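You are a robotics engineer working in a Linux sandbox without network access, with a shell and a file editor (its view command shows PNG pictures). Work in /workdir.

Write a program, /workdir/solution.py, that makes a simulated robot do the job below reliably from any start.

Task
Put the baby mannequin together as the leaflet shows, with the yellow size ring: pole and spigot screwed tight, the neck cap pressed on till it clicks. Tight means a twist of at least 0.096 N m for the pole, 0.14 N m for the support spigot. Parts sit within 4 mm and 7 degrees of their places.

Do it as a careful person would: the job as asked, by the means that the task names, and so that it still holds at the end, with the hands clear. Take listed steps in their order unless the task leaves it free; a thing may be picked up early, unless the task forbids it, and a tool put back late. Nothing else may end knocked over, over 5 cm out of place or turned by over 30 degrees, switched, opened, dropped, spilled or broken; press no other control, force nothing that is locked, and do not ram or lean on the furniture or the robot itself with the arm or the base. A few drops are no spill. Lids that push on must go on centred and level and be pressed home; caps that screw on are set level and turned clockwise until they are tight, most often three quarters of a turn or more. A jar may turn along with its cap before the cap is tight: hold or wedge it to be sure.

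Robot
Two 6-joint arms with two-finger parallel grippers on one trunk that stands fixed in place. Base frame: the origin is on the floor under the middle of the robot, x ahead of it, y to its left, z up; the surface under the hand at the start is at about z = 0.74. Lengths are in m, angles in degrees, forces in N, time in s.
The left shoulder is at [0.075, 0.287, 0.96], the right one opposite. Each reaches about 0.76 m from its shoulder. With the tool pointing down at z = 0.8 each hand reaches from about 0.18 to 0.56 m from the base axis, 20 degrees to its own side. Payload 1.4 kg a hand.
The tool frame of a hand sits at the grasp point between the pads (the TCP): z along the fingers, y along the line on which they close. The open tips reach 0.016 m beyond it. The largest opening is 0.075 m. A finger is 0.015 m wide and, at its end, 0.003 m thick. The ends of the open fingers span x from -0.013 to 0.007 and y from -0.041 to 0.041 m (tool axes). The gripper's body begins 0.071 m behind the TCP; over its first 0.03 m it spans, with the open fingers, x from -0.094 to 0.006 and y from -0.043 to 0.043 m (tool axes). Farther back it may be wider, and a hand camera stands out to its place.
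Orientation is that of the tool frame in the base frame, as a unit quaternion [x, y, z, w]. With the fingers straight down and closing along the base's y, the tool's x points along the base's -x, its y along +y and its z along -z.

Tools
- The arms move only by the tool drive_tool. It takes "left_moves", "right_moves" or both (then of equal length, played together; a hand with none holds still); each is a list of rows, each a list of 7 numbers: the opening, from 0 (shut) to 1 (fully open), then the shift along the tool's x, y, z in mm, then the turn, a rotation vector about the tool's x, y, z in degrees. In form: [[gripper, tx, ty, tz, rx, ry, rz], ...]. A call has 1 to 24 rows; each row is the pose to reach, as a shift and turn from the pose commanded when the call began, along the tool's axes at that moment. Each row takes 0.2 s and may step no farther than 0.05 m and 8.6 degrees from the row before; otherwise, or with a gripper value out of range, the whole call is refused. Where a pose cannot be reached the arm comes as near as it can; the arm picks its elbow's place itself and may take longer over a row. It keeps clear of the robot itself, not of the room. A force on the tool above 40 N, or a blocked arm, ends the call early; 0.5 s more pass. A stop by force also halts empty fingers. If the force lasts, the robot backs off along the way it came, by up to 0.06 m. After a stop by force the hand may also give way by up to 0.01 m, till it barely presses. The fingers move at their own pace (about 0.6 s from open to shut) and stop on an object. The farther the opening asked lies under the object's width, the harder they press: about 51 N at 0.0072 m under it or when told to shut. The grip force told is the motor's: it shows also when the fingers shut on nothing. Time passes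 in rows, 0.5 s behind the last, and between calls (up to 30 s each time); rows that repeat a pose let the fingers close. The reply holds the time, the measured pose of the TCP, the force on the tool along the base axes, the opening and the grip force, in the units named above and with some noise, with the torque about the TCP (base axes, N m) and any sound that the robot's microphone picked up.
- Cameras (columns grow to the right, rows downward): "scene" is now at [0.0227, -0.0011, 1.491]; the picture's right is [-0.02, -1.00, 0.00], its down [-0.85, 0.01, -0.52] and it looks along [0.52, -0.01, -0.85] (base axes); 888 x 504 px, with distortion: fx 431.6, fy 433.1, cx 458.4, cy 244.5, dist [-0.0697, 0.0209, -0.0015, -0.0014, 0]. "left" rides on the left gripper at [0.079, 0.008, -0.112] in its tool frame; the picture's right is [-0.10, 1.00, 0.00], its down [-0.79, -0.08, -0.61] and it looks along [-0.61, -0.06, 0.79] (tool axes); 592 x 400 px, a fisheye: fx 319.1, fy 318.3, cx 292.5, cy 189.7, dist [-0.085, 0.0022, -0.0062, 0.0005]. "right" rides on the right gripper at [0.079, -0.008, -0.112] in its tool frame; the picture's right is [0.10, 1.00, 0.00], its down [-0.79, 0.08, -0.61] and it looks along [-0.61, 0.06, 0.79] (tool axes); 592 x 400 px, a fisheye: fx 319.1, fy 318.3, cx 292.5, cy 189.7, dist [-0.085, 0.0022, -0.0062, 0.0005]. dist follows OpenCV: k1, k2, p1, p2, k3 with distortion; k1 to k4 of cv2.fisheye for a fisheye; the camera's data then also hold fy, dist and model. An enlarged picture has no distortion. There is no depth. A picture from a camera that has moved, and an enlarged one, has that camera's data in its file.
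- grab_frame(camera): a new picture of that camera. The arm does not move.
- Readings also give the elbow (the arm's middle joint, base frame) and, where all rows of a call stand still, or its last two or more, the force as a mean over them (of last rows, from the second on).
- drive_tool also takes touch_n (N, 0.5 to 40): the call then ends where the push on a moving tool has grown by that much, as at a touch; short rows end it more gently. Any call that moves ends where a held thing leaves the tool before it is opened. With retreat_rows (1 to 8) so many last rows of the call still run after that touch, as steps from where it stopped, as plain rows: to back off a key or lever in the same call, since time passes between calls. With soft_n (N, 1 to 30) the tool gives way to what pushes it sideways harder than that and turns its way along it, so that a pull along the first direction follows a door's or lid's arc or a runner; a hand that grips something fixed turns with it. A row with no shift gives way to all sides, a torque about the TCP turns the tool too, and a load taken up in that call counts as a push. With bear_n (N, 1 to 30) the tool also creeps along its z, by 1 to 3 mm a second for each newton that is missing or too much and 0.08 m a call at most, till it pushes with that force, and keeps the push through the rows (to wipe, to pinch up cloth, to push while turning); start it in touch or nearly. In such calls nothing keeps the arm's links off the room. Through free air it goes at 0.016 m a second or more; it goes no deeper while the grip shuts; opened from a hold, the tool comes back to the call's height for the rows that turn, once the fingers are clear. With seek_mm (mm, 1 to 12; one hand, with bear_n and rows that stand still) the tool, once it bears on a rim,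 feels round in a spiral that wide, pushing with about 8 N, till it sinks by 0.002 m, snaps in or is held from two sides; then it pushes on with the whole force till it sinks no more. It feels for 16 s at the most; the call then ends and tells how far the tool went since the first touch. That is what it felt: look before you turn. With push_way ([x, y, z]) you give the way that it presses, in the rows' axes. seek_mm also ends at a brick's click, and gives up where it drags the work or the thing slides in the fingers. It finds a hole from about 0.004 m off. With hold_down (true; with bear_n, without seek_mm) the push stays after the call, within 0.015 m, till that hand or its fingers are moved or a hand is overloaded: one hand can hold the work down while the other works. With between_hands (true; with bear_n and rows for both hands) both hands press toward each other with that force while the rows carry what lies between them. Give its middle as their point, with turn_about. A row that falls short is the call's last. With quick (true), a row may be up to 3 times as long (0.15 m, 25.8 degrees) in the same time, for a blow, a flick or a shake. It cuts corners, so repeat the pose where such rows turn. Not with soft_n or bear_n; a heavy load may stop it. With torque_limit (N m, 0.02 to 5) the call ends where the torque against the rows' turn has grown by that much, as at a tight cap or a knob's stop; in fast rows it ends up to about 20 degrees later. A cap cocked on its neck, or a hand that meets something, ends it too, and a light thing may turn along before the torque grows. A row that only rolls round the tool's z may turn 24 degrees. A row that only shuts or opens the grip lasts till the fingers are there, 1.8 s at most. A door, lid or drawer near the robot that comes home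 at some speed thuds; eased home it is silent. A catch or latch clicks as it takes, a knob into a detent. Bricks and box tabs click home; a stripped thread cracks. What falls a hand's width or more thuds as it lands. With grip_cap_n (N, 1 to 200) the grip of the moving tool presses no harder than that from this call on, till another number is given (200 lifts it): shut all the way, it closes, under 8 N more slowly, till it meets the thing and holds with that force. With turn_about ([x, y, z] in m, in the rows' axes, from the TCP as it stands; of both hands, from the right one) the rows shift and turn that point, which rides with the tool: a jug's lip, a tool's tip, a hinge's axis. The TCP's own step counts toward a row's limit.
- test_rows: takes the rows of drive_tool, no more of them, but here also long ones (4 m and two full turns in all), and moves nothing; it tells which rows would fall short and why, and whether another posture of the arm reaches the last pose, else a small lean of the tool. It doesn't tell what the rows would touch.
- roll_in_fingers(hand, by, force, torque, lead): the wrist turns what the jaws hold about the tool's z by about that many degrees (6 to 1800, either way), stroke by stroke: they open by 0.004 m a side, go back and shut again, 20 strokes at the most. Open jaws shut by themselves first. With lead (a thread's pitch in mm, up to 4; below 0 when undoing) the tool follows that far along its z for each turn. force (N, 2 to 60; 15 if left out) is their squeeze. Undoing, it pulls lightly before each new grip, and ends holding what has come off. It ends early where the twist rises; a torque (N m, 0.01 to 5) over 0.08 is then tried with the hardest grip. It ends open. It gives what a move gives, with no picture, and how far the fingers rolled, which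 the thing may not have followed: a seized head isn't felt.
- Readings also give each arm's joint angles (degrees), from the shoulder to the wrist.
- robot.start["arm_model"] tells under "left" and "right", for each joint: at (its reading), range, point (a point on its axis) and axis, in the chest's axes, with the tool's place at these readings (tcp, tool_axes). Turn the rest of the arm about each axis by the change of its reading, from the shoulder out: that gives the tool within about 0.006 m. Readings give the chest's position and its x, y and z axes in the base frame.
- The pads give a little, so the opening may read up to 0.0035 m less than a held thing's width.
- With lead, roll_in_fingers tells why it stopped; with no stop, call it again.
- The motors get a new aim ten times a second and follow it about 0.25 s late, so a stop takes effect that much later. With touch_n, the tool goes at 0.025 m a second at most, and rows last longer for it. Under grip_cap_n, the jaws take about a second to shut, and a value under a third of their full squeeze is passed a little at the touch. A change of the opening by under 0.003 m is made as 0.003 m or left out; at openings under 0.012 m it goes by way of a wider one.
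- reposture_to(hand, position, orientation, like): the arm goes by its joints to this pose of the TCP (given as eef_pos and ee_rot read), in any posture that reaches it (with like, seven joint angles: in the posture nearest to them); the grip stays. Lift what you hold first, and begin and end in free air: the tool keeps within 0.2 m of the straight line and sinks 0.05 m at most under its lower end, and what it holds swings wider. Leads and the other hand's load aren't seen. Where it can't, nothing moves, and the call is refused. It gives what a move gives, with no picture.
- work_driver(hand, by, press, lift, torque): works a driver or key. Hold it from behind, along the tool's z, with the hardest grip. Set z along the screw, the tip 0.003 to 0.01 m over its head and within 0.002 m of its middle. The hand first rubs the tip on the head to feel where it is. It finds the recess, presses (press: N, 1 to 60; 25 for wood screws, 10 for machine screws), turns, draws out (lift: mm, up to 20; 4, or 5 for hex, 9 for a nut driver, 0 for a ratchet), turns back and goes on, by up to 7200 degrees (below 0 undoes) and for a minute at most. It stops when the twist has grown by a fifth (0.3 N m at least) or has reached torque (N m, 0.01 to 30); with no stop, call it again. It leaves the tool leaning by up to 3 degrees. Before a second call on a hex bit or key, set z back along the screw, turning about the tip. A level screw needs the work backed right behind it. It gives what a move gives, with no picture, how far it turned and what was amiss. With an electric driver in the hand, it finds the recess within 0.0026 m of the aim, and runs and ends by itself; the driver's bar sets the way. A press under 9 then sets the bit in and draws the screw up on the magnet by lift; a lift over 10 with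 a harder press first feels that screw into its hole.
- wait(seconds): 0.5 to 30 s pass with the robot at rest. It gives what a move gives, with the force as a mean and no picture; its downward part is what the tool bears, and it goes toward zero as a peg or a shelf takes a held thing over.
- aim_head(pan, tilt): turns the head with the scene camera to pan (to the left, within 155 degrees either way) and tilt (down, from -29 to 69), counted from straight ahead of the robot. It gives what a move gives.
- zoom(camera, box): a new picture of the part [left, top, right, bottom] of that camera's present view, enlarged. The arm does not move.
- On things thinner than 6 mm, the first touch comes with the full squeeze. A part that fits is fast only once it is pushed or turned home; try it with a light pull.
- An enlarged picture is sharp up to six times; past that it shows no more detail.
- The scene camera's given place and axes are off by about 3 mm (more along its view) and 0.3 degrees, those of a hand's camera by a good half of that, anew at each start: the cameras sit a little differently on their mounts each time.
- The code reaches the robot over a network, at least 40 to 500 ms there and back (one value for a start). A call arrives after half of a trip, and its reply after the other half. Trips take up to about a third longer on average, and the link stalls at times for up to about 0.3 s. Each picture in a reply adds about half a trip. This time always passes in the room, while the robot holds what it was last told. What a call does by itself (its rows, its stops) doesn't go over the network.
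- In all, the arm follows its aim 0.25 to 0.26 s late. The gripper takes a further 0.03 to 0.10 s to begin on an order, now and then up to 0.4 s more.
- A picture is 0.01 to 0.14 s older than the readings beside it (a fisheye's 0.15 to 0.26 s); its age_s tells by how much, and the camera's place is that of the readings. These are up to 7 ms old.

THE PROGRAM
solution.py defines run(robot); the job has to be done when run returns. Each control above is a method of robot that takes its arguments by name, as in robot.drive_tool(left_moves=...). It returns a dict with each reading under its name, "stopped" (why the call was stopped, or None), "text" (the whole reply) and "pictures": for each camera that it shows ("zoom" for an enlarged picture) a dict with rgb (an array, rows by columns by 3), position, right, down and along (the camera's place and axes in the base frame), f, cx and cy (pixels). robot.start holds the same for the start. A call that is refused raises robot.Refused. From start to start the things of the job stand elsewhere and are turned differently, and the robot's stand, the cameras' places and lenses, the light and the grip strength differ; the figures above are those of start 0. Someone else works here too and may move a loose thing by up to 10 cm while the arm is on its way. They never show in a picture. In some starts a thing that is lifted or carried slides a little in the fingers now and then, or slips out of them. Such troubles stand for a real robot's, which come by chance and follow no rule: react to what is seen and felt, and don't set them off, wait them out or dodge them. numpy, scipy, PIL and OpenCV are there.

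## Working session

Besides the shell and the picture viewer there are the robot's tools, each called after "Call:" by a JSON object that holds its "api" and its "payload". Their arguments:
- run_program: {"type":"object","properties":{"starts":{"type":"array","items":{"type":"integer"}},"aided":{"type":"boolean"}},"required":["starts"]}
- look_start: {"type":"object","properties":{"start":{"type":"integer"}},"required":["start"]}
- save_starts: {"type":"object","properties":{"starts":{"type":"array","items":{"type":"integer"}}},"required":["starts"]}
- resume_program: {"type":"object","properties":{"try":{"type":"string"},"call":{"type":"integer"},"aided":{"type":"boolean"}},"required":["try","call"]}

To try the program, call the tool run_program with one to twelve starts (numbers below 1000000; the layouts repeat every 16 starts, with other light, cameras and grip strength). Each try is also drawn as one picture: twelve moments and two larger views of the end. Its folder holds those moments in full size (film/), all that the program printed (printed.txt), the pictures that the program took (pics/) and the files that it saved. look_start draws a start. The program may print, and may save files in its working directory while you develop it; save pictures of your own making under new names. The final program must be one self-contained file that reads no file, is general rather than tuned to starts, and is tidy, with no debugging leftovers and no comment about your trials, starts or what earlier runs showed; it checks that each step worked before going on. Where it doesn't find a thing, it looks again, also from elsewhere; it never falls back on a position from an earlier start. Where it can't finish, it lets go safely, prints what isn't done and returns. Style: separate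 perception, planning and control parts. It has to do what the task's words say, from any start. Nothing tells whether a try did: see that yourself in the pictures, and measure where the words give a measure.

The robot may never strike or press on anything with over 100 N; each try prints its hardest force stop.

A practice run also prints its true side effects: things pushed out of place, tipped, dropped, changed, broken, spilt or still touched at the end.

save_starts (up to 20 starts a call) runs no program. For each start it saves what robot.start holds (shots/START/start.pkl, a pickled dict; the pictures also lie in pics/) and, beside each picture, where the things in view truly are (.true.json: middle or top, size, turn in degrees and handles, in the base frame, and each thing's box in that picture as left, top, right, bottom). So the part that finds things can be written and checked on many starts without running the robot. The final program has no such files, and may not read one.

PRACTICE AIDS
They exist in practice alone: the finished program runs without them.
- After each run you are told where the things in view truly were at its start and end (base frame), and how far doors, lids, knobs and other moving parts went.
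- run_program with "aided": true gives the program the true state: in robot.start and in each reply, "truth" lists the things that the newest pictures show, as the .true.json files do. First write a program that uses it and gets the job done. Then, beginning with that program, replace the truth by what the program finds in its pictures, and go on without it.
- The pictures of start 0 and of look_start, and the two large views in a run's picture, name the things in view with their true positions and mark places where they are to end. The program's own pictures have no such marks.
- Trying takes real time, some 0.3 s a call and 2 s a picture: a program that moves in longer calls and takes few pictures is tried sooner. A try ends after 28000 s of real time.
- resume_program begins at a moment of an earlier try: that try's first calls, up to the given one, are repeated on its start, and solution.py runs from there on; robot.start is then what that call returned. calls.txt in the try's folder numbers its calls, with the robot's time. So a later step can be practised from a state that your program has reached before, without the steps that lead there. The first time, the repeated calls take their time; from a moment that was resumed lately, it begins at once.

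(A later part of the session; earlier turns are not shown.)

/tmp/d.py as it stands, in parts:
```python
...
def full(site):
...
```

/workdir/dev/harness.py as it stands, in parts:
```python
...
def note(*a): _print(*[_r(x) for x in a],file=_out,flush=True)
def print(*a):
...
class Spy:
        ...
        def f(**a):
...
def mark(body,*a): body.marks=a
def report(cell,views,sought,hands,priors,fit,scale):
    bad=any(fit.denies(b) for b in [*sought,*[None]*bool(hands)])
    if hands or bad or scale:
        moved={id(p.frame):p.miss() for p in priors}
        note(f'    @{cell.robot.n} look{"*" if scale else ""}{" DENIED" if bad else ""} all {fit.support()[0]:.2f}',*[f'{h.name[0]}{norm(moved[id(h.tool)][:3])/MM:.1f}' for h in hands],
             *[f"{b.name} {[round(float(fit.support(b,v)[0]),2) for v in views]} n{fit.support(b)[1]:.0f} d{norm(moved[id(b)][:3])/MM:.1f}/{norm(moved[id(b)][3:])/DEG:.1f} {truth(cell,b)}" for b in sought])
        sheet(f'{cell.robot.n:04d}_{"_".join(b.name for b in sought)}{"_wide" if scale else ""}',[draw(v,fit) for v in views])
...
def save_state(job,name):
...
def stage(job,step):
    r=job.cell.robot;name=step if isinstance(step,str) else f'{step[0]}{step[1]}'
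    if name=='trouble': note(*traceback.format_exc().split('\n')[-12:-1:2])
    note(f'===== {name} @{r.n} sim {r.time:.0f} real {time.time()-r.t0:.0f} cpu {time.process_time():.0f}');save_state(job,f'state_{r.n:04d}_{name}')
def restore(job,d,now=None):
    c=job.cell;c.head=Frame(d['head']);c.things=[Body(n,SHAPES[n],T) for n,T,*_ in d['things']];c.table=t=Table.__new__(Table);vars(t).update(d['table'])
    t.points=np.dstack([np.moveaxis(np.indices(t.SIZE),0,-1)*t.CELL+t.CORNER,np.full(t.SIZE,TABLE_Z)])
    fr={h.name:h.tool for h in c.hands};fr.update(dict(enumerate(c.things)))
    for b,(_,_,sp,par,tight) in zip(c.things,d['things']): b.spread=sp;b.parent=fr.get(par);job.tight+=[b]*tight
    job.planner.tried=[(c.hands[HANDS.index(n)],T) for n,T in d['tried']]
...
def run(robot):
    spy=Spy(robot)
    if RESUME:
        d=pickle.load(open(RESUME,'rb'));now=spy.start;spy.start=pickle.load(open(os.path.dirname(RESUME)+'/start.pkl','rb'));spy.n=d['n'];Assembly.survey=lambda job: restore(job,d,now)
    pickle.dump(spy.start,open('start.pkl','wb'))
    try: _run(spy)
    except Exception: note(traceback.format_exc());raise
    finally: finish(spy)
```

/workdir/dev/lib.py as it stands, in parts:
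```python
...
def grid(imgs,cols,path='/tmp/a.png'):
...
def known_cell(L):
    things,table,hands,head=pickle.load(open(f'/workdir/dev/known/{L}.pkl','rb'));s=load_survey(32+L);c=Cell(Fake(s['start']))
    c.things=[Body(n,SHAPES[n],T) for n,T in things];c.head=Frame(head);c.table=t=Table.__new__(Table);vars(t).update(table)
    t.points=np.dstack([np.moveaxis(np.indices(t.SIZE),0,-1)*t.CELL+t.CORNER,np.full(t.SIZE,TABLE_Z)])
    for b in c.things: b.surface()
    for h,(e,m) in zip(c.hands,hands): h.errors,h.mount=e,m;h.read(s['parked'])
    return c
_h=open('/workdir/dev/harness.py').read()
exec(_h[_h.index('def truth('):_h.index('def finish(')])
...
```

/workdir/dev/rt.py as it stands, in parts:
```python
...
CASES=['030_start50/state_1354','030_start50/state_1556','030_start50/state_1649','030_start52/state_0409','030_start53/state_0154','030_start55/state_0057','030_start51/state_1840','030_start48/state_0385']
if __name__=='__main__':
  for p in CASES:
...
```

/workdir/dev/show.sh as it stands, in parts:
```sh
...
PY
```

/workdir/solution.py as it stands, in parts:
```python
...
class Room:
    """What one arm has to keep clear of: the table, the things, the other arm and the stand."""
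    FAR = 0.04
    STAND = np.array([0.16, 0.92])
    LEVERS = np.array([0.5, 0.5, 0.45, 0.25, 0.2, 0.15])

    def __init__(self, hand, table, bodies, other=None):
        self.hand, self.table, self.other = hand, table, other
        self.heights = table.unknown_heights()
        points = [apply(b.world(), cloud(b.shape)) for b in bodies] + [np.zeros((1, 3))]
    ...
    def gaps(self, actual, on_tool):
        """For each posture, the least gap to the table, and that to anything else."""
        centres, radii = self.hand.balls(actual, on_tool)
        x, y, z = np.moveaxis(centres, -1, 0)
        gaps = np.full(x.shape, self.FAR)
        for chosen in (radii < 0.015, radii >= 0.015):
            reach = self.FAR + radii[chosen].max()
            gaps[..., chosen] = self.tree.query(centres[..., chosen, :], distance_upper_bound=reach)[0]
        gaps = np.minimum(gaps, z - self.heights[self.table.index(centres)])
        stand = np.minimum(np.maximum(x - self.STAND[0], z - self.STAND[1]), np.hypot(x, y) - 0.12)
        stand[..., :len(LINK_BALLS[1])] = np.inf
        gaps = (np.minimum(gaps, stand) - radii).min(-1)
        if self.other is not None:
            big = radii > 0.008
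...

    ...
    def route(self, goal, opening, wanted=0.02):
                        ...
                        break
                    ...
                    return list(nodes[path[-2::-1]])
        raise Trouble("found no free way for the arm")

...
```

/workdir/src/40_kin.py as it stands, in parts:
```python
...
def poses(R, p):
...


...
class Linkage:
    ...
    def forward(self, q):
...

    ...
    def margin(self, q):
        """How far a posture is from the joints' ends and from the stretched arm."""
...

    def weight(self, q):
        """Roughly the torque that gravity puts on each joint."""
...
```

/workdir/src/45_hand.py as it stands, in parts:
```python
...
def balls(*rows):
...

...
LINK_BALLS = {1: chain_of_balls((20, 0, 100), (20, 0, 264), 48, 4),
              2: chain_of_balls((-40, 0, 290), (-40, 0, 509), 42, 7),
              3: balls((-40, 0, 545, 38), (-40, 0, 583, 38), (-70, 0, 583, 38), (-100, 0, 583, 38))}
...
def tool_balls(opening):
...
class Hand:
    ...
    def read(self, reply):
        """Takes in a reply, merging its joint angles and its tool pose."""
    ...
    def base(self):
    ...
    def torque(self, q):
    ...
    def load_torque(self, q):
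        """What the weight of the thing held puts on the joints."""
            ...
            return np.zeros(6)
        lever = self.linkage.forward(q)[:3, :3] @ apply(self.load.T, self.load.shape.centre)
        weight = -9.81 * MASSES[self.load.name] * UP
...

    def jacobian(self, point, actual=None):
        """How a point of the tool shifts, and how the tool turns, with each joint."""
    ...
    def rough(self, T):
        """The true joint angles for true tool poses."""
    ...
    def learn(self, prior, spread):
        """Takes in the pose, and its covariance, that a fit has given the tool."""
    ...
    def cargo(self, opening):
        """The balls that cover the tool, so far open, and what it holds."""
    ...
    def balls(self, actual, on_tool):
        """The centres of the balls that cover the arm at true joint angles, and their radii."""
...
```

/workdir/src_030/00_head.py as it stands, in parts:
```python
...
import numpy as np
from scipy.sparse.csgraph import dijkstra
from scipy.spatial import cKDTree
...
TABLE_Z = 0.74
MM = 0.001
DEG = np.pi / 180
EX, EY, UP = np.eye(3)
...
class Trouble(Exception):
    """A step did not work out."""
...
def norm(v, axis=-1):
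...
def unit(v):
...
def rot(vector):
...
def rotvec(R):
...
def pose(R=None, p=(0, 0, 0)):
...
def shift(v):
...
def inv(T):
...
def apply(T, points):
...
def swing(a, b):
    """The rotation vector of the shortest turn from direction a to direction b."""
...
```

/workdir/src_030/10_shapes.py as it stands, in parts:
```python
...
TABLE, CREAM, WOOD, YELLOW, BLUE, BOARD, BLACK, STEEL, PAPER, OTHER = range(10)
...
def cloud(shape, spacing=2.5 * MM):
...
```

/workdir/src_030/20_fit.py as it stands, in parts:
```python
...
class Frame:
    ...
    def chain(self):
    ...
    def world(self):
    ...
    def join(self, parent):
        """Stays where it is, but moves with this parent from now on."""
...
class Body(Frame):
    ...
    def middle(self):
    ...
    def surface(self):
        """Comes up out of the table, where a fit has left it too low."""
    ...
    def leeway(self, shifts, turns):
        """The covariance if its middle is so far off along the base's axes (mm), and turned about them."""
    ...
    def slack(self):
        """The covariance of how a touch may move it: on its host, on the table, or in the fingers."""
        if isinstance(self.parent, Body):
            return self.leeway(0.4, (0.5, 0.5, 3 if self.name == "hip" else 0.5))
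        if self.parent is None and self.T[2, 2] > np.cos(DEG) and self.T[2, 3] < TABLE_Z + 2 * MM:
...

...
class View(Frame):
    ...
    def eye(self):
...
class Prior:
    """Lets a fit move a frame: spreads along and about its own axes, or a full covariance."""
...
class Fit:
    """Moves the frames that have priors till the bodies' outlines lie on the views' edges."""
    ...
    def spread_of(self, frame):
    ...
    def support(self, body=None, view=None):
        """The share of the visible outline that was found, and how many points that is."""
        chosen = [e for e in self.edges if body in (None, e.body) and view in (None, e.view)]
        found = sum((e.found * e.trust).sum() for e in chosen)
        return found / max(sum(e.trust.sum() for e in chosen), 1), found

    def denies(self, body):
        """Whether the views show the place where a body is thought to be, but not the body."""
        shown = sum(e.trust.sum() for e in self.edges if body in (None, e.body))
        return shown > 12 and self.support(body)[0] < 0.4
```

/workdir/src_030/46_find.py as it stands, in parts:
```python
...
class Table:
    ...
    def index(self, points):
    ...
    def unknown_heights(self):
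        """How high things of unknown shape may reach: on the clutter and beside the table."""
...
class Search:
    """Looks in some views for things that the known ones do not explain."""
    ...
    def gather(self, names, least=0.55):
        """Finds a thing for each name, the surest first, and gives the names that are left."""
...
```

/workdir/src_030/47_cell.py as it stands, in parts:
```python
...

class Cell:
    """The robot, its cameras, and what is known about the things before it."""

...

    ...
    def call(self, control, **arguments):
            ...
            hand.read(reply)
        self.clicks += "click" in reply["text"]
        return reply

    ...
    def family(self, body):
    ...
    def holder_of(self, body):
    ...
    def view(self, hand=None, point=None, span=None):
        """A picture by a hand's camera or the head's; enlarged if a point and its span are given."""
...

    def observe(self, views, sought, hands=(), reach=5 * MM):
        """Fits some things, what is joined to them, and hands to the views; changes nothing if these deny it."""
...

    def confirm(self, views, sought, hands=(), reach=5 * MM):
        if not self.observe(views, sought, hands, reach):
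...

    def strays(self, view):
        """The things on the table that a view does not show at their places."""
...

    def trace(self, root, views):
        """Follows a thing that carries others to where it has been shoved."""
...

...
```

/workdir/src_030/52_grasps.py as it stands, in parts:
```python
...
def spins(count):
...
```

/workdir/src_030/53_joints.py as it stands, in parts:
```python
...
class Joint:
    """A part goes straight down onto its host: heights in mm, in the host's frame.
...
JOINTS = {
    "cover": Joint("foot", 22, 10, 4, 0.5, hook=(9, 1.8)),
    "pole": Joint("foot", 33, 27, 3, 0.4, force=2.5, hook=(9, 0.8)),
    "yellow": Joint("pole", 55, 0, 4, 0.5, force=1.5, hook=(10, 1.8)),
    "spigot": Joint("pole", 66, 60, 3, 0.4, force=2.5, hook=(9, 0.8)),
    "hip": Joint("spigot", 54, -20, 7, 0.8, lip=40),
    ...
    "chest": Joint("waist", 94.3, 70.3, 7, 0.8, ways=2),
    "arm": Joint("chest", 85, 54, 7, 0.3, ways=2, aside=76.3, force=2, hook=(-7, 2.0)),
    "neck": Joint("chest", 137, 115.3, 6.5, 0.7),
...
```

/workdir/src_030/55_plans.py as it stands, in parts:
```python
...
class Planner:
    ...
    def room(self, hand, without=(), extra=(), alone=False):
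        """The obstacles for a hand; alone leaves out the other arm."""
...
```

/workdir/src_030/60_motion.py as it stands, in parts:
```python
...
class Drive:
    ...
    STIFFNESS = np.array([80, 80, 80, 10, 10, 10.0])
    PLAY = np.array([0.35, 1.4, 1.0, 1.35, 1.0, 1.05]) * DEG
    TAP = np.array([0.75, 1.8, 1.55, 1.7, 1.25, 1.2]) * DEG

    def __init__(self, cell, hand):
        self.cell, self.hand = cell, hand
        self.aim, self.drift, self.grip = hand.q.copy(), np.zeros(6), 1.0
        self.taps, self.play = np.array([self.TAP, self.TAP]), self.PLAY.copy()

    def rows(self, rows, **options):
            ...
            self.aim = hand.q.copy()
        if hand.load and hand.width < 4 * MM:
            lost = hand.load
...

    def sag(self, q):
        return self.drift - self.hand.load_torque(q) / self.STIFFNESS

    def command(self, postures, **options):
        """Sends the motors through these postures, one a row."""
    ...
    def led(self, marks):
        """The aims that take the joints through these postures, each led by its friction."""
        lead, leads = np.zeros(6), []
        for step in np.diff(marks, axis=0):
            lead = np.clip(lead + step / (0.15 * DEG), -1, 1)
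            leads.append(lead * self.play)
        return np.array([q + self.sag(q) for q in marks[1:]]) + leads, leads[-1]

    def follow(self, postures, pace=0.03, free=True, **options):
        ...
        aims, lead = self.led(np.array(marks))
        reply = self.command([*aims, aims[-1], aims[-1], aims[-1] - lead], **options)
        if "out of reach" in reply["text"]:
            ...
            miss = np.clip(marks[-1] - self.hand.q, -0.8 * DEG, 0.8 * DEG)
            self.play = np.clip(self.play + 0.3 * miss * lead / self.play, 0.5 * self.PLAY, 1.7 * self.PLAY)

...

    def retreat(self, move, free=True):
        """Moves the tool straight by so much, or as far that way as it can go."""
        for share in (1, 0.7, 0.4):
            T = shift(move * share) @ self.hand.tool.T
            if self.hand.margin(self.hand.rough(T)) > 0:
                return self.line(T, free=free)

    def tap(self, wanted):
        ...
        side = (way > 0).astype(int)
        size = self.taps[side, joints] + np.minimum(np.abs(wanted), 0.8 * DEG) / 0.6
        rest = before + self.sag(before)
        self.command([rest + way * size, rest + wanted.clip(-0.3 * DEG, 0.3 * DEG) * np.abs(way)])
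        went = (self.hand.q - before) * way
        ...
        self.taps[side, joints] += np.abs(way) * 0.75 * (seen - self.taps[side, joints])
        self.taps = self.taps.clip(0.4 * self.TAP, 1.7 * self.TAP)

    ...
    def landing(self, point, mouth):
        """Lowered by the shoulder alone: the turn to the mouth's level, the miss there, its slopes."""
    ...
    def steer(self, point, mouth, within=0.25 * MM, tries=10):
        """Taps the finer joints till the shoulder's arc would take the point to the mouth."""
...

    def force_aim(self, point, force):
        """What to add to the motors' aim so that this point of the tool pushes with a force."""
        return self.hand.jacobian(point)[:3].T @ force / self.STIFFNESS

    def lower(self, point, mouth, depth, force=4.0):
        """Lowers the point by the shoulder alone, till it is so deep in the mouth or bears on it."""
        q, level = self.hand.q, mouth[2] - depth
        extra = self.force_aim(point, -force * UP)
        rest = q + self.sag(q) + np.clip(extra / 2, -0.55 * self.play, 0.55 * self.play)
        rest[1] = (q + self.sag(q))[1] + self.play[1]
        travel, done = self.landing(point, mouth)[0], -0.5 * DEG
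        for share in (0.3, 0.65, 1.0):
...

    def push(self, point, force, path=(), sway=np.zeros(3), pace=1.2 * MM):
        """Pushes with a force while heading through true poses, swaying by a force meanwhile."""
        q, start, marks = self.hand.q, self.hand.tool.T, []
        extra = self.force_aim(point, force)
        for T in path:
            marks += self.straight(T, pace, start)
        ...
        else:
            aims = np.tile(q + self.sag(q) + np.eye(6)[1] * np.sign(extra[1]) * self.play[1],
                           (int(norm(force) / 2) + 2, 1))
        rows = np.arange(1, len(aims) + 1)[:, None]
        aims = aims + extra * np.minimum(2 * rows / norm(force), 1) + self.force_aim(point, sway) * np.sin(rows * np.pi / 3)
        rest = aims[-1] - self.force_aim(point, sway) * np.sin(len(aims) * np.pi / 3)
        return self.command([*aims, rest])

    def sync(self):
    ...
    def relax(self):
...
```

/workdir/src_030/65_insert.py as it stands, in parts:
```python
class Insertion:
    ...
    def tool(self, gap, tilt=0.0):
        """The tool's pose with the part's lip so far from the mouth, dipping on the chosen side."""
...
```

```bash
cd /workdir && cat > src/50_room.py <<'E'

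# ======================================================================================
# Planning: clearance and paths
# ======================================================================================

AROUND = unit([way for way in itertools.product((-1, 0, 1), repeat=3) if any(way)])


class Room:
    """What one arm has to keep clear of: the table, the things, the other arm and the stand."""
    FAR = 0.04
    STAND = np.array([0.16, 0.92])

    def __init__(self, hand, table, bodies, other=None):
        self.hand, self.table, self.other = hand, table, other
        self.heights = table.unknown_heights()
        points = [apply(b.world(), cloud(b.shape)) for b in bodies] + [np.zeros((1, 3))]
        self.tree = cKDTree(np.concatenate(points), balanced_tree=False)

    def gaps(self, actual, on_tool):
        """For each posture, the least gap to the table, and that to anything else."""
        centres, radii = self.hand.balls(actual, on_tool)
        x, y, z = np.moveaxis(centres, -1, 0)
        gaps = np.full(x.shape, self.FAR)
        for chosen in (radii < 0.015, radii >= 0.015):
            reach = self.FAR + radii[chosen].max()
            gaps[..., chosen] = self.tree.query(centres[..., chosen, :], distance_upper_bound=reach)[0]
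        gaps = np.minimum(gaps, z - self.heights[self.table.index(centres)])
        stand = np.minimum(np.maximum(x - self.STAND[0], z - self.STAND[1]), np.hypot(x, y) - 0.12)
        stand[..., :len(LINK_BALLS[1])] = np.inf
        gaps = np.minimum(gaps, stand)
        if self.other is not None:
            near = (np.abs(centres - self.other[:, :3].mean(0)) < np.ptp(self.other[:, :3], axis=0) + 0.1).all(-1)
            gaps[near] = np.minimum(gaps[near], (cdist(centres[near], self.other[:, :3]) - self.other[:, 3]).min(1))
        return (z - radii).min(-1) - TABLE_Z, np.minimum((gaps - radii).min(-1), self.FAR)

    def gap(self, actual, on_tool):
        return np.minimum(*self.gaps(actual, on_tool))

    def way_out(self, move, opening):
        """The straight move, as like this one as may be, on which the tool keeps clear of things."""
        hand = self.hand
        ways = unit(np.concatenate([[unit(move)]] + [unit(move) + share * AROUND for share in (0.35, 0.9, 2.5)]))
        moves = np.concatenate([ways * norm(move) * share for share in (1, 0.5)])
        actual = hand.rough(poses(np.eye(3), moves[:, None] * np.linspace(0, 1, 8)[1:, None]) @ hand.tool.T)
        usable = hand.margin(actual).min(1) > min(hand.margin(hand.actual()) - 0.5 * DEG, 0)
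        if not usable.any():
            return np.zeros(3)
        moves, gaps = moves[usable], self.gap(actual[usable], hand.cargo(opening)) / MM
        worth = gaps.min(1).clip(None, 2) + gaps.clip(None, 8).mean(1) / 3 + 5 * moves @ move / (move @ move)
        return moves[worth.argmax()]


class Route:
    """Finds an arm's way to a true posture, by two trees that grow toward each other.

    The gap to be kept narrows toward both ends. A load stays over the table, a bulky one upright.
    """
    LEVERS = np.array([0.5, 0.5, 0.45, 0.25, 0.2, 0.15])
    STRIDE = 0.1

    def __init__(self, room, goal, opening):
        self.room, self.hand, self.random = room, room.hand, np.random.default_rng(0)
        self.ends, self.on_tool = np.array([self.hand.actual(), goal]), self.hand.cargo(opening)
        self.end_gaps = room.gap(self.ends, self.on_tool) - 1.5 * MM
        self.bulky = self.hand.load is not None and self.hand.load.shape.radius > 0.085
        self.wanted = self.steepness = None

    def find(self):
        """True postures along the way, the closer together the nearer they are to things."""
        for self.wanted, self.steepness, effort in ((0.02, 0.3, 400), (0.012, 0.25, 700), (0.006, 0.15, 1500),
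                                                    (0.004, 0.03, 1500)):
            path = self.ends if self.passable(*self.ends) else self.search(effort)
            if path is not None:
                return np.concatenate([self.paced(a, b) for a, b in itertools.pairwise(self.shorten(path))])
        raise Trouble("found no free way for the arm")

    def length(self, a, b):
        return norm((a - b) * self.LEVERS)

    def between(self, a, b):
        return np.linspace(a, b, int(self.length(a, b) / (0.4 * self.wanted + 0.004)) + 2)

    def tools(self, actual):
        return self.hand.base() @ self.hand.linkage.forward(actual)

    def free(self, way):
        travel, load = self.length(way[:, None], self.ends), self.hand.load
        need = np.maximum(self.end_gaps + 7 * self.wanted * travel,
                          np.minimum(self.end_gaps + self.steepness * travel, 2 * MM))
        free = self.room.gap(way, self.on_tool) >= np.minimum(need.min(1), self.wanted)
        if load is not None:
            T, table = self.tools(np.r_[way, self.ends]) @ load.T, self.room.table
            inside, rise = table.inside[table.index(T[:, :3, 3])], T[:, 2, 2]
            free &= inside[:-2] > min(*inside[-2:], 0.05) - 0.01
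            free &= (rise[:-2] > min(*rise[-2:], np.cos(12 * DEG)) - 0.01) | (not self.bulky)
        return free

    def passable(self, a, b):
        way = self.between(a, b)[:0:-1]
        return all(self.free(way[k::4]).all() for k in range(min(4, len(way))))

    def exits(self, end):
        """Postures straight up from an end, or back along its tool, or both; one list for each way."""
        T = self.tools(end)
        ways = unit([UP, -T[:3, 2], UP - T[:3, 2], UP - T[:3, 2] * (2, 2, 0)])
        return self.hand.rough(poses(np.eye(3), ways[:, None] * np.array([0.02, 0.04, 0.08, 0.14])[:, None]) @ T)

    def stations(self, count):
        """Postures scattered about the way, near its ends, and anywhere before the robot."""
        random, (A, B), size = self.random, self.tools(self.ends), 12 * count
        t = random.uniform(-0.3, 1.3, size).clip(0, 1)[:, None]
        near = random.choice([0.25, 0.6, 1.0, 1.5], size)[:, None]
        R = A[:3, :3] @ Rotation.from_rotvec(t * rotvec(A[:3, :3].T @ B[:3, :3])).as_matrix()
        turns = random.normal(0, 0.45, (size, 3)) * near * (not self.bulky, not self.bulky, 1)
        p = A[:3, 3] + t * (B - A)[:3, 3] + near * random.uniform((-0.2, -0.15, -0.08), (0.1, 0.15, 0.3), (size, 3))
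        actual = self.hand.rough(poses(Rotation.from_rotvec(turns).as_matrix() @ R, p))
        if not self.bulky:
            actual[::8] = random.uniform((-70, -40, 30, -80, 20, -110), (90, 70, 150, 85, 160, 110),
                                         actual[::8].shape) * DEG
        return actual[self.hand.margin(actual) > 3 * DEG][:count]

    def grow(self, tree, target):
        """Adds to a tree one stride toward the target, if there is room for it."""
        nodes, parents = tree
        lengths = self.length(np.array(nodes), target)
        i = lengths.argmin()
        way = self.between(nodes[i], nodes[i] + (target - nodes[i]) * min(self.STRIDE / (lengths[i] + 1e-9), 1))[1:]
        count = np.r_[self.free(way), False].argmin()
        if count >= min(len(way), 2):
            nodes.append(way[count - 1])
            parents.append(i)
        return count == len(way)

    def search(self, effort):
        trees = [([end], [0]) for end in self.ends]
        for (nodes, parents), end in zip(trees, self.ends):
            for line in self.exits(end):
                last = 0
                for q in itertools.takewhile(lambda q: self.hand.margin(q) > 2 * DEG, line):
                    if not self.passable(nodes[last], q):
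                        break
                    nodes.append(q)
                    parents.append(last)
                    last = len(nodes) - 1
        for k, station in enumerate(self.stations(effort)):
            one, other = trees[k % 2], trees[1 - k % 2]
            size = len(one[0])
            self.grow(one, station)
            while len(one[0]) > size and self.grow(other, one[0][-1]):
                if self.length(other[0][-1], one[0][-1]) < 1e-6:
                    return self.branch(*trees[0])[::-1] + self.branch(*trees[1])[1:]
        return None

    @staticmethod
    def branch(nodes, parents):
        path = [len(nodes) - 1]
        while path[-1]:
            path.append(parents[path[-1]])
        return [nodes[i] for i in path]

    def shorten(self, path):
        for _ in range(2 if len(path) > 2 else 0):
            marks = [path[0]] + [q for a, b in itertools.pairwise(path) for q in np.linspace(a, b, 4)[1:]]
            path, i = [marks[0]], 0
            while i < len(marks) - 1:
                i = next((k for k in range(len(marks) - 1, i + 1, -1) if self.passable(marks[i], marks[k])), i + 1)
                path.append(marks[i])
            path = path[::-1]
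        return path

    def paced(self, a, b):
        way = self.between(a, b)
        gaps = minimum_filter1d(self.room.gap(way, self.on_tool), 5)
        rows = np.cumsum(self.length(way[1], way[0]) / (gaps.clip(2 * MM) + 8 * MM))
        shares = np.interp(np.linspace(rows[0], rows[-1], int(rows[-1] - rows[0]) + 2), rows, np.linspace(0, 1, len(way)))
        return a + shares[1:, None] * (b - a)
E
sed -i 's/^from scipy.sparse.csgraph import dijkstra/from scipy.ndimage import minimum_filter1d\nfrom scipy.sparse.csgraph import dijkstra/' src/00_head.py
python --version
cat >> dev/rt.py <<'E'
    t=time.time();r=Route(room,goal,.064)
    try: w=r.find();print('    OK',r.wanted,len(w),'rows len',r.length(w[1:],w[:-1]).sum().round(2),'direct',r.length(*r.ends).round(2),f'{time.time()-t:.1f}s',(room.gap(w,r.on_tool)/MM).round(0).astype(int)[::2])
    except Trouble: print('    FAIL',f'{time.time()-t:.1f}s')
E
sed -i '/way=np.linspace(hand.actual/d; s/print(p,hand.name.*/print(p)/' dev/rt.py
export OMP_NUM_THREADS=1 OPENBLAS_NUM_THREADS=1; python dev/rt.py;  dev/show.sh 030_start49 1100 1300 | grep -B3 -A8 "pressed 8" | head -24
```

```text
Python 3.13.15
030_start50/state_1354
    OK 0.02 38 rows len 1.26 direct 0.96 4.5s [40 40 40 40 40 28 27 30 40 40 31 24 23 32 40 31 19 13  6]
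030_start50/state_1556
    OK 0.02 44 rows len 1.65 direct 1.22 4.3s [40 40 40 40 40 40 39 29 31 29 29 24 27 31 30 21 24 32 40 40 40 27]
030_start50/state_1649
    OK 0.02 43 rows len 1.63 direct 1.22 3.4s [40 40 40 40 40 40 40 39 32 22 21 34 38 32 27 20 23 27 40 40 40 38]
030_start52/state_0409
    OK 0.02 45 rows len 1.55 direct 1.37 2.8s [29 40 40 30 22 37 40 40 40 40 30 36 31 26 29 30 40 39 29 20 13 10  4]
030_start53/state_0154
    OK 0.02 23 rows len 0.79 direct 0.57 6.5s [19 25 26 35 34 21 28 40 40 40 40 39]
030_start55/state_0057
    OK 0.012 26 rows len 0.58 direct 0.51 25.0s [24 17 16 19 19 25 22 15 13 14 15 15 15]
030_start51/state_1840
    OK 0.02 35 rows len 1.47 direct 1.05 2.2s [40 40 40 40 40 40 38 35 25 31 40 36 40 40 40 40 40 20]
030_start48/state_0385
    OK 0.004 9 rows len 0.09 direct 0.1 41.1s [-1 -1 -1  4 10]
 @1290 hover [2.94 0.57 6.31] of 9 [-1.9 1.2 -3.1]
 @1291 lowered [-1.15 0.72 -6.91] of 9 [-0.6 0.9 -0.7]
 @1292 slid [-0.42 -1.01 -7.38] of 9 [2.6 -0.4 3.6]
 @1293 pressed 8 [-1.46 0.09 -10.49] of 9 [-2.74 0.96 7.41]
 HEARD heard: snap
 @1294 pressed 14 [-1.9 0.58 -13.86] of 9 [-1.03 0.22 14.96]
 @1295 pressed 20 [-4.19 1.34 -21.46] of 9 [-1.54 0.96 18.7]
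 @1296 pressed 26 [-9.6 0.84 -9.9] of 9 [-2.61 1.21 23.85]
 @1297 pressed 32 [-7.96 1.14 -10.37] of 9 [-0.98 0.42 31.26]
```

```bash
cd /workdir && python - <<'E'
def sub(p,*pairs):
    s=open(p).read()
    for a,b in pairs:
        assert s.count(a)==1,(p,a,s.count(a));s=s.replace(a,b)
    open(p,'w').write(s)
sub('src/45_hand.py',
('''        lever = self.linkage.forward(q)[:3, :3] @ apply(self.load.T, self.load.shape.centre)''',
 '''        lever = self.linkage.forward(q)[:3, :3] @ apply(inv(self.tool.T), self.load.middle())'''))
sub('src/20_fit.py',
('''        chosen = [e for e in self.edges if body in (None, e.body) and view in (None, e.view)]
''','''        chosen = [e for e in self.edges if body in (None, *e.body.chain()) and view in (None, e.view)]
'''),
('''    def denies(self, body):
        """Whether the views show the place where a body is thought to be, but not the body."""
        shown = sum(e.trust.sum() for e in self.edges if body in (None, e.body))
        return shown > 12 and self.support(body)[0] < 0.4
''','''    def credit(self, body):
        """The support for a body and what it carries; a middling one where the views show too little of it."""
        shown = sum(e.trust.sum() for e in self.edges if body in (None, *e.body.chain()))
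        return self.support(body)[0] if shown > 12 else 0.5
'''),
('''            return self.leeway(0.4, (0.5, 0.5, 3 if self.name == "hip" else 0.5))''',
 '''            return self.leeway(*{"hip": (0.4, (0.5, 0.5, 3)), "arm": (1.2, 1.5)}.get(self.name, (0.4, 0.5)))'''))
s=open('src/47_cell.py').read()
a=s.index('    def observe(');b=s.index('    def confirm(')
s=s[:a]+'''    def sight(self, views, sought, hands, reach):
        """Fits the things near their places, and where that is not convincing, farther off too."""
        near = Sighting(self, views, sought, hands, reach)
        if near.credit >= 0.45:
            return near
        wide = Sighting(self, views, sought, hands, reach + 9 * MM, 3)
        return wide if wide.credit > near.credit + 0.04 else near

    def observe(self, views, sought, hands=(), reach=5 * MM):
        """Takes in what the views show of some things and hands; changes nothing if the things are not there."""
        return self.sight(views, sought, hands, reach).adopt()

'''+s[b:]
s=s.replace('''    def strays(self, view):''','''    def align(self, views, body, host, places, hand):
        """Tells whether the views show a part in one of these poses on a host, or just above or below it."""
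        root, before = host.chain()[-1], (body.parent, body.T, body.spread)
        free, bound = self.sight(views, [body, root], [hand], 5 * MM), []
        for T in places:
            body.parent, body.T = host, T
            body.spread = 2 * body.slack() + body.leeway((0, 0, 3), (0, 0, 1))
            bound.append(Sighting(self, views, [body, root], [hand], 4 * MM))
        best = max(bound, key=lambda sighting: sighting.fit.credit(body))
        note("  align", free.fit.credit(body), [sighting.fit.credit(body) for sighting in bound])
        if best.fit.credit(body) > max(0.8 * free.fit.credit(body), 0.27):
            return best.adopt(True)
        body.parent, body.T, body.spread = before
        free.adopt()
        return False

    def strays(self, view):''')
s=s.replace('''        self.clicks += "click" in reply["text"]''','''        self.clicks += "click" in reply["text"] or "snap" in reply["text"]''')
s=s.replace('''class Cell:
''','''class Sighting:
    """A fit of some things, what is joined to them, and hands to some views. Only adopting it changes them."""

    def __init__(self, cell, views, sought, hands, reach, doubt=0):
        self.hands, self.loose = hands, [b for b in cell.things if any(b in cell.family(body) for body in sought)]
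        marks = [b for b in cell.marks() if hands and b not in self.loose]
        self.priors = [hand.prior() for hand in hands]
        self.priors += [Prior(body, body.spread + doubt ** 2 * body.slack()) for body in self.loose]
        self.fit = Fit(views, self.loose + marks, self.priors, cell.things, reach)
        credits = {body: self.fit.credit(body) for body in [*sought, *[None] * bool(hands)]}
        self.credit = min(credits.values())
        self.denied = any(credit < (0.27 if body and cell.holder_of(body) else 0.4) for body, credit in credits.items())
        report(cell, views, sought, hands, self, doubt)
        self.poses = [prior.frame.T for prior in self.priors]
        for prior in self.priors:
            prior.frame.T = prior.T

    def adopt(self, anyhow=False):
        """Moves the things to where the fit has them, unless the views deny that they are there."""
        if self.denied and not anyhow:
            return False
        for prior, T in zip(self.priors, self.poses):
            prior.frame.T = T
        for hand, prior in zip(self.hands, self.priors):
            hand.learn(prior, self.fit.spread_of(hand.tool))
        for body in self.loose:
            body.surface()
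            body.spread = self.fit.spread_of(body) + body.slack() / 36
        return True


class Cell:
''')
s=s.replace('''    def trace(self, root, views):''','''    def fallen(self, view):
        """Takes off the mannequin each part that a view shows on the table instead of on it."""
        for body in [b for b in self.things if isinstance(b.parent, Body)]:
            if body in self.things and Sighting(self, [view], [body], (), 4 * MM).denied:
                others = [b for b in self.things if body not in b.chain()]
                if not Search([view], self.table, self.things).gather([body.name], 0.6):
                    self.things = others

    def trace(self, root, views):''')
open('src/47_cell.py','w').write(s)
sub('dev/harness.py',
('''def report(cell,views,sought,hands,priors,fit,scale):
    bad=any(fit.denies(b) for b in [*sought,*[None]*bool(hands)])
''','''def report(cell,views,sought,hands,sg,scale):
    bad,priors,fit=sg.denied,sg.priors,sg.fit
'''),
('''save_state(job,f'state_{r.n:04d}_{name}')
''','''save_state(job,f'state_{r.n:04d}_{name}')
    r.troubles=getattr(r,'troubles',0)+(name=='trouble')
    if r.troubles>MAX_TROUBLES or time.time()-r.t0>MAX_MINUTES*60: raise Enough()
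class Enough(Exception): pass
MAX_TROUBLES,MAX_MINUTES=5,65
'''),
('''    except Exception: note(traceback.format_exc());raise''','''    except Enough: note('ABORTED');_print('ABORTED')
    except Exception: note(traceback.format_exc());raise'''))

sub('src/60_motion.py',
('''    PLAY = np.array([0.35, 1.4, 1.0, 1.35, 1.0, 1.05]) * DEG
    TAP = np.array([0.75, 1.8, 1.55, 1.7, 1.25, 1.2]) * DEG
''','''    # How far each joint trails its aim by friction, how much more for each N m on it, and how much it sags for each.
    PLAY = np.array([0.46, 0.55, 0.375, 1.32, 1.15, 1.1]) * DEG
    BINDING = np.array([0, 0.136, 0.154, 0.18, 0, 0]) * DEG
    SAG = np.array([0, 0.035, 0.047, 0.2, 1.1, 0]) * DEG
    # How far beyond that a short pulse has to go to move the joint.
    TAP = np.array([0.35, 0.4, 0.55, 0.35, 0.2, 0.15]) * DEG
'''),
('''        self.aim, self.drift, self.grip = hand.q.copy(), np.zeros(6), 1.0
        self.taps, self.play = np.array([self.TAP, self.TAP]), self.PLAY.copy()
''','''        self.aim, self.grip = hand.q.copy(), 1.0
        self.taps, self.friction = np.array([self.TAP, self.TAP]), np.ones(6)
'''),
('''        if hand.load and hand.width < 4 * MM:''','''        if hand.load and (hand.width < 4 * MM or "left the tool" in reply["text"]):'''),
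('''        return self.drift - self.hand.load_torque(q) / self.STIFFNESS
''','''        return -self.SAG * self.hand.linkage.weight(q) - self.hand.load_torque(q) / self.STIFFNESS

    def play(self, q):
        return self.friction * (self.PLAY + self.BINDING * np.abs(self.hand.torque(q)))
'''),
('''        lead, leads = np.zeros(6), []
        for step in np.diff(marks, axis=0):
            lead = np.clip(lead + step / (0.15 * DEG), -1, 1)
            leads.append(lead * self.play)
        return np.array([q + self.sag(q) for q in marks[1:]]) + leads, leads[-1]
''','''        lead, aims = np.zeros(6), []
        for before, q in itertools.pairwise(marks):
            lead = np.clip(lead + (q - before) / (0.15 * DEG), -1, 1)
            aims.append(q + self.sag(q) + lead * self.play(q))
        return np.array(aims), lead
'''),
('''        reply = self.command([*aims, aims[-1], aims[-1], aims[-1] - lead], **options)''',
 '''        play = self.play(marks[-1])
        reply = self.command([*aims, aims[-1], aims[-1], aims[-1] - lead * play], **options)'''),
('''            self.play = np.clip(self.play + 0.3 * miss * lead / self.play, 0.5 * self.PLAY, 1.7 * self.PLAY)''',
 '''            self.friction = np.clip(self.friction + 0.15 * miss * lead / play, 0.7, 1.35)'''),
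('''    def retreat(self, move, free=True):
        """Moves the tool straight by so much, or as far that way as it can go."""
        for share in (1, 0.7, 0.4):
            T = shift(move * share) @ self.hand.tool.T
            if self.hand.margin(self.hand.rough(T)) > 0:
                return self.line(T, free=free)
''','''    def glide(self, move, pace=0.01, free=True):
        self.line(shift(move) @ self.hand.tool.T, pace, free=free)
'''),
('''        size = self.taps[side, joints] + np.minimum(np.abs(wanted), 0.8 * DEG) / 0.6
        rest = before + self.sag(before)
        self.command([rest + way * size, rest + wanted''','''        size = self.taps[side, joints] + np.minimum(np.abs(wanted), 0.8 * DEG) / 0.6
        rest = before + self.sag(before)
        self.command([rest + way * (self.play(before) + size), rest + wanted'''),
('''        self.taps = self.taps.clip(0.4 * self.TAP, 1.7 * self.TAP)''','''        self.taps = self.taps.clip(-0.5 * DEG, 1.3 * DEG)'''),
('''    def force_aim(self, point, force):
        """What to add to the motors' aim so that this point of the tool pushes with a force."""
        return self.hand.jacobian(point)[:3].T @ force / self.STIFFNESS
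''','''    def force_aim(self, point, force, torque=np.zeros(3)):
        """What to add to the motors' aim so that this point of the tool pushes with a force and a torque."""
        return self.hand.jacobian(point).T @ np.r_[force, torque] / self.STIFFNESS
'''),
('''        extra = self.force_aim(point, -force * UP)
        rest = q + self.sag(q) + np.clip(extra / 2, -0.55 * self.play, 0.55 * self.play)
        rest[1] = (q + self.sag(q))[1] + self.play[1]
''','''        extra, play = self.force_aim(point, -force * UP), self.play(q)
        rest = q + self.sag(q) + np.clip(extra / 2, -0.55 * play, 0.55 * play)
        rest[1] = (q + self.sag(q) + play)[1]
'''),
('''    def push(self, point, force, path=(), sway=np.zeros(3), pace=1.2 * MM):
        """Pushes with a force while heading through true poses, swaying by a force meanwhile."""
        q, start, marks = self.hand.q, self.hand.tool.T, []
        extra = self.force_aim(point, force)
''','''    def push(self, point, force, path=(), pace=1.2 * MM, sway=np.zeros(3), rock=np.zeros(3)):
        """Pushes with a force while heading through true poses; sways by a force and rocks by a torque meanwhile."""
        q, start, marks = self.hand.q, self.hand.tool.T, []
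        extra, shake = self.force_aim(point, force), self.force_aim(point, sway, rock)
'''),
('''np.sign(extra[1]) * self.play[1],''','''np.sign(extra[1]) * self.play(q),'''),
('''        aims = aims + extra * np.minimum(2 * rows / norm(force), 1) + self.force_aim(point, sway) * np.sin(rows * np.pi / 3)
        rest = aims[-1] - self.force_aim(point, sway) * np.sin(len(aims) * np.pi / 3)
        return self.command([*aims, rest])
''','''        aims = aims + extra * np.minimum(2 * rows / norm(force), 1)
        return self.command([*(aims + shake * np.sin(rows * np.pi / 3)), aims[-1]])
'''))
sub('src/53_joints.py',
('''"pole": Joint("foot", 33, 27, 3, 0.4, force=2.5, hook=(9, 0.8)),''','''"pole": Joint("foot", 33, 27, 3, 0.4, force=2.5),'''),
('''"spigot": Joint("pole", 66, 60, 3, 0.4, force=2.5, hook=(9, 0.8)),''','''"spigot": Joint("pole", 66, 60, 3, 0.4, force=2.5),'''),
('''aside=76.3, force=2, hook''','''aside=76.3, force=6, hook'''),
('''force=1.5, hook=(10''','''force=2.5, hook=(10'''))
E
cat > src/65_insert.py <<'E'


class Insertion:
    """Brings the part in a hand down onto its host, till it has this pose in the host's frame."""
    HOVER = 7 * MM

    def __init__(self, drive, room, host, seat):
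        self.cell, self.hand, self.drive, self.room = drive.cell, drive.hand, drive, room
        self.body, self.host, self.joint = self.hand.load, host, JOINTS[self.hand.load.name]
        self.seat, self.clicks = seat, self.cell.clicks
        self.inward = unit((self.hand.base() - host.world())[:3, 3] * (1, 1, 0))
        self.side = self.across = None
        self.arrange()

    def arrange(self):
        """Keeps a round part's spin as it is, and chooses the side from which to draw the part to the mouth."""
        sides = spins(8)[:, :3, :3] @ self.inward
        if not self.joint.ways:
            turned = inv(self.host.world()) @ self.body.world()
            self.seat = pose(rot(swing(turned[:3, 2], UP)) @ turned[:3, :3], self.seat[:3, 3])
        elif self.joint.tilt:
            sides = [way * unit((self.host.world() @ self.seat)[:3, 1] * (1, 1, 0)) for way in (1, -1)]
        self.take_side(max(sides, key=self.take_side))

    def take_side(self, side):
        """Gives how well this side suits the arm: best is that of its shoulder."""
        self.side, self.across = side, np.cross(UP, side)
        actual = self.hand.rough(np.array([self.tool(UP * k * self.HOVER, self.joint.tilt) for k in (2, -1)]))
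        margin = self.hand.margin(actual).min()
        gap = self.room.gap(actual, tool_balls(self.hand.width)).min() if np.isfinite(actual).all() else 0
        return min(margin / DEG, 4) + min(gap / MM, 4) + side @ self.inward

    def lip(self):
        return apply(self.body.T, self.joint.lip)

    def mouth(self):
        return apply(self.host.world() @ self.seat, self.joint.lip) + UP * self.joint.travel

    def gap(self):
        return apply(self.hand.tool.T, self.lip()) - self.mouth()

    def entered(self):
        return self.gap()[2] < -self.joint.bite

    def left_to_go(self):
        return self.gap()[2] + self.joint.travel

    def tool(self, gap, tilt=0.0):
        """The tool's pose with the part's lip so far from the mouth, dipping on the chosen side."""
        R = rot(self.across * tilt) @ (self.host.world() @ self.seat)[:3, :3]
        return pose(R, self.mouth() + gap) @ shift(-self.joint.lip) @ inv(self.body.T)

    def views(self, from_head):
        cell, body, hand = self.cell, self.body, self.hand
        point, limb = apply(body.world(), self.joint.lip), body.name == "arm"
        views = [cell.view(hand), cell.view(hand, point, 0.1 if limb else max(0.08, 2 * body.shape.radius))]
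        if from_head or limb or body.shape.radius > 0.085:
            views.append(cell.view(None, point, 0.1 if limb else 2 * body.shape.radius + 0.06))
        return views

    def look(self, reach=2.5 * MM, from_head=False):
        self.cell.confirm(self.views(from_head), [self.body, self.host.chain()[-1]], [self.hand], reach)

    def unsettle(self):
        """A touch may have moved the part in the fingers, and its host."""
        for body in [self.body, *self.cell.family(self.host)]:
            body.unsettle()

    def hover(self, aim):
        """Holds the part over its mouth, so that lowering it by the shoulder lands it at the aim."""
        drive, joint = self.drive, self.joint
        drive.reach(self.tool(aim + UP * max(self.gap()[2], 0.02), joint.tilt), self.lip(), 6 * MM, 0.006)
        J = self.hand.jacobian(self.lip())[:3, 1]
        for _ in range(3):
            if not 0 < self.gap()[2] < 2 * self.HOVER or norm(drive.landing(self.lip(), self.mouth() + aim)[1]) > 6 * MM:
                drive.reach(self.tool(aim + J / J[2] * self.HOVER, joint.tilt), self.lip(), 3 * MM, 0.005)
            self.look()
            gaps(self, "hover")
            if norm(drive.landing(self.lip(), self.mouth() + aim)[1]) < 1.4 * joint.within:
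                break
            drive.steer(self.lip(), self.mouth() + aim, joint.within)
        return norm(drive.landing(self.lip(), self.mouth() + aim)[1]) < 2 * MM + joint.within

    def hook(self):
        """Draws the tilted part over the rim till it catches and sinks."""
        for pull in (1.5, 2.5, 3.5, 4.5):
            gap = self.gap()
            if self.entered() or gap @ self.side < -2.5 * MM:
                break
            path = [self.tool(gap - self.side * 2.5 * MM - UP * 1.5 * MM, self.joint.tilt)]
            self.drive.push(self.lip(), -pull * self.side - 1.5 * UP, path, 0.5 * MM, 2 * self.across)
            gaps(self, "drawn")

    def stir(self):
        for way in (self.across, self.side):
            if not self.entered() and norm(self.gap()[:2]) < 5 * MM:
                self.drive.push(self.lip(), -2 * UP, [self.tool(self.gap() - UP * 4 * MM)], 0.4 * MM, 3 * way)
                gaps(self, "stirred")

    def enter(self, aside):
        joint = self.joint
        aim = self.side * joint.offset + aside
        if not self.hover(aim):
            return False
        self.drive.lower(self.lip(), self.mouth() + aim, min(joint.bite, 4 * MM) if joint.tilt else joint.bite, 3.0)
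        gaps(self, "lowered")
        if joint.tilt:
            self.hook()
        if not joint.tilt or joint.ways:
            self.stir()
        return self.entered()

    def slide(self):
        """Lowers the part to its seat in short steps, and rocks it where it sticks."""
        joint, aside, sticks = self.joint, self.gap() * (0.5, 0.5, 0), 0
        axes = itertools.cycle((self.side, self.across, UP))
        while sticks < 4:
            depth = self.gap()[2]
            path = [self.tool(aside + UP * max(depth - (6 if sticks else 10) * MM, -joint.travel - 2 * MM))]
            if sticks:
                self.drive.push(self.lip(), -joint.force * (sticks + 1) / 4 * UP, path, 0.5 * MM, rock=0.35 * next(axes))
            else:
                self.drive.push(self.lip(), -0.5 * UP, path, 2.5 * MM)
            gaps(self, f"slid {sticks}")
            if self.left_to_go() < (MM if joint.tilt and joint.ways else 2.5 * MM):
                break
            sticks = 0 if self.gap()[2] < depth - 3 * MM else sticks + 1

    def in_line(self):
        """Looks whether the part is on its host, and how deep."""
        self.drive.relax()
        self.unsettle()
        place = shift(UP * max(self.left_to_go(), 0)) @ self.seat
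        seen = self.cell.align(self.views(True), self.body, self.host, [place], self.hand)
        self.body.join(self.hand.tool)
        gaps(self, f"seen {seen}")
        return seen or self.entered() and norm(self.gap()[:2]) < 2 * MM

    def settle(self):
        """Rights the part and takes it down; tells whether it may be let go."""
        joint, gap = self.joint, self.gap()
        if joint.tilt:
            path = [self.tool(gap * (1, 1, 0) + UP * max(gap[2] - 3 * MM, -joint.travel))]
            self.drive.push(self.lip(), -0.5 * UP, path, 2.5 * MM)
        for _ in range(3):
            self.slide()
            if self.body.name == "cap":
                return norm(self.gap()[:2]) < 4 * MM and self.press()
            if not self.in_line():
                return False
            if self.left_to_go() < 2.5 * MM or self.body.name == "yellow" and self.gap()[2] < -0.012:
                return True
        return self.left_to_go() < 3.5 * MM

    def press(self):
        """Presses harder and harder till there is a click."""
        for force in (7, 10, 13, 16, 19, 22, 26, 30):
            if self.cell.clicks == self.clicks:
                with contextlib.suppress(Stopped):
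                    self.drive.push(self.lip(), -force * UP)
                gaps(self, f"pressed {force}")
        self.drive.push(self.lip(), -UP)
        self.drive.relax()
        return self.cell.clicks > self.clicks

    def withdraw(self):
        """Lifts the part off its host, in short steps."""
        for _ in range(8):
            if self.hand.load and self.gap()[2] < self.HOVER:
                self.drive.glide(UP * min(0.016 - self.gap()[2], 0.016), 0.004, free=False)

    def run(self):
        try:
            for aside in (0, 0.8, -0.8, 0):
                self.unsettle()
                self.look(5 * MM, True)
                self.arrange()
                if self.enter(self.across * aside * MM) and self.settle():
                    return
                self.withdraw()
        except Trouble:
            self.withdraw()
            raise
        raise Trouble(f"the {self.body.name} does not go on")
E
export OMP_NUM_THREADS=1 OPENBLAS_NUM_THREADS=1; cat > dev/top.py <<'E'
import sys;sys.path.insert(0,'/workdir/dev')
from lib import *
COL={CREAM:(240,220,190),WOOD:(170,110,50),YELLOW:(240,210,0),BLUE:(40,80,230),BOARD:(200,160,100),BLACK:(20,20,20),STEEL:(120,120,140),PAPER:(255,255,255),OTHER:(255,0,255)}
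def top(c,k=620,extra=()):
    img=np.full((int(.72*k),int(1.3*k),3),185,np.uint8);px=lambda P:np.c_[(.68-P[...,1].ravel())*k,(.92-P[...,0].ravel())*k]
    t=c.table;P=t.points[(t.inside<0)|t.clutter];U=px(P).astype(int)
    for u in U: cv2.rectangle(img,tuple(u-1),tuple(u+1),(110,130,110),-1)
    fs=[(apply(b.world(),q),m) for b in list(c.things)+list(extra) for q,m in zip(b.shape.quads,b.shape.material)]
    for q,m in sorted(fs,key=lambda f:f[0][:,2].mean()): cv2.fillConvexPoly(img,(px(q)*16).astype(np.int32),[int(x*(.75+.25*abs(unit(np.cross(q[2]-q[0],q[3]-q[1]))[2]))) for x in COL[m]],cv2.LINE_AA,4)
    for h in c.hands:
        for r in (.6,.7): cv2.circle(img,tuple(px(h.base()[:3,3])[0].astype(int)),int(r*k),(255,0,0),1,cv2.LINE_AA)
    return img
if __name__=='__main__':
    imgs=[]
    for L in map(int,sys.argv[1:]):
        i=top(known_cell(L));cv2.putText(i,str(L),(5,25),0,.9,(0,0,0),2);imgs.append(i)
    grid(imgs,2)
E
python dev/top.py 3 4 6 7 8 14
```

```text
(no output)
```

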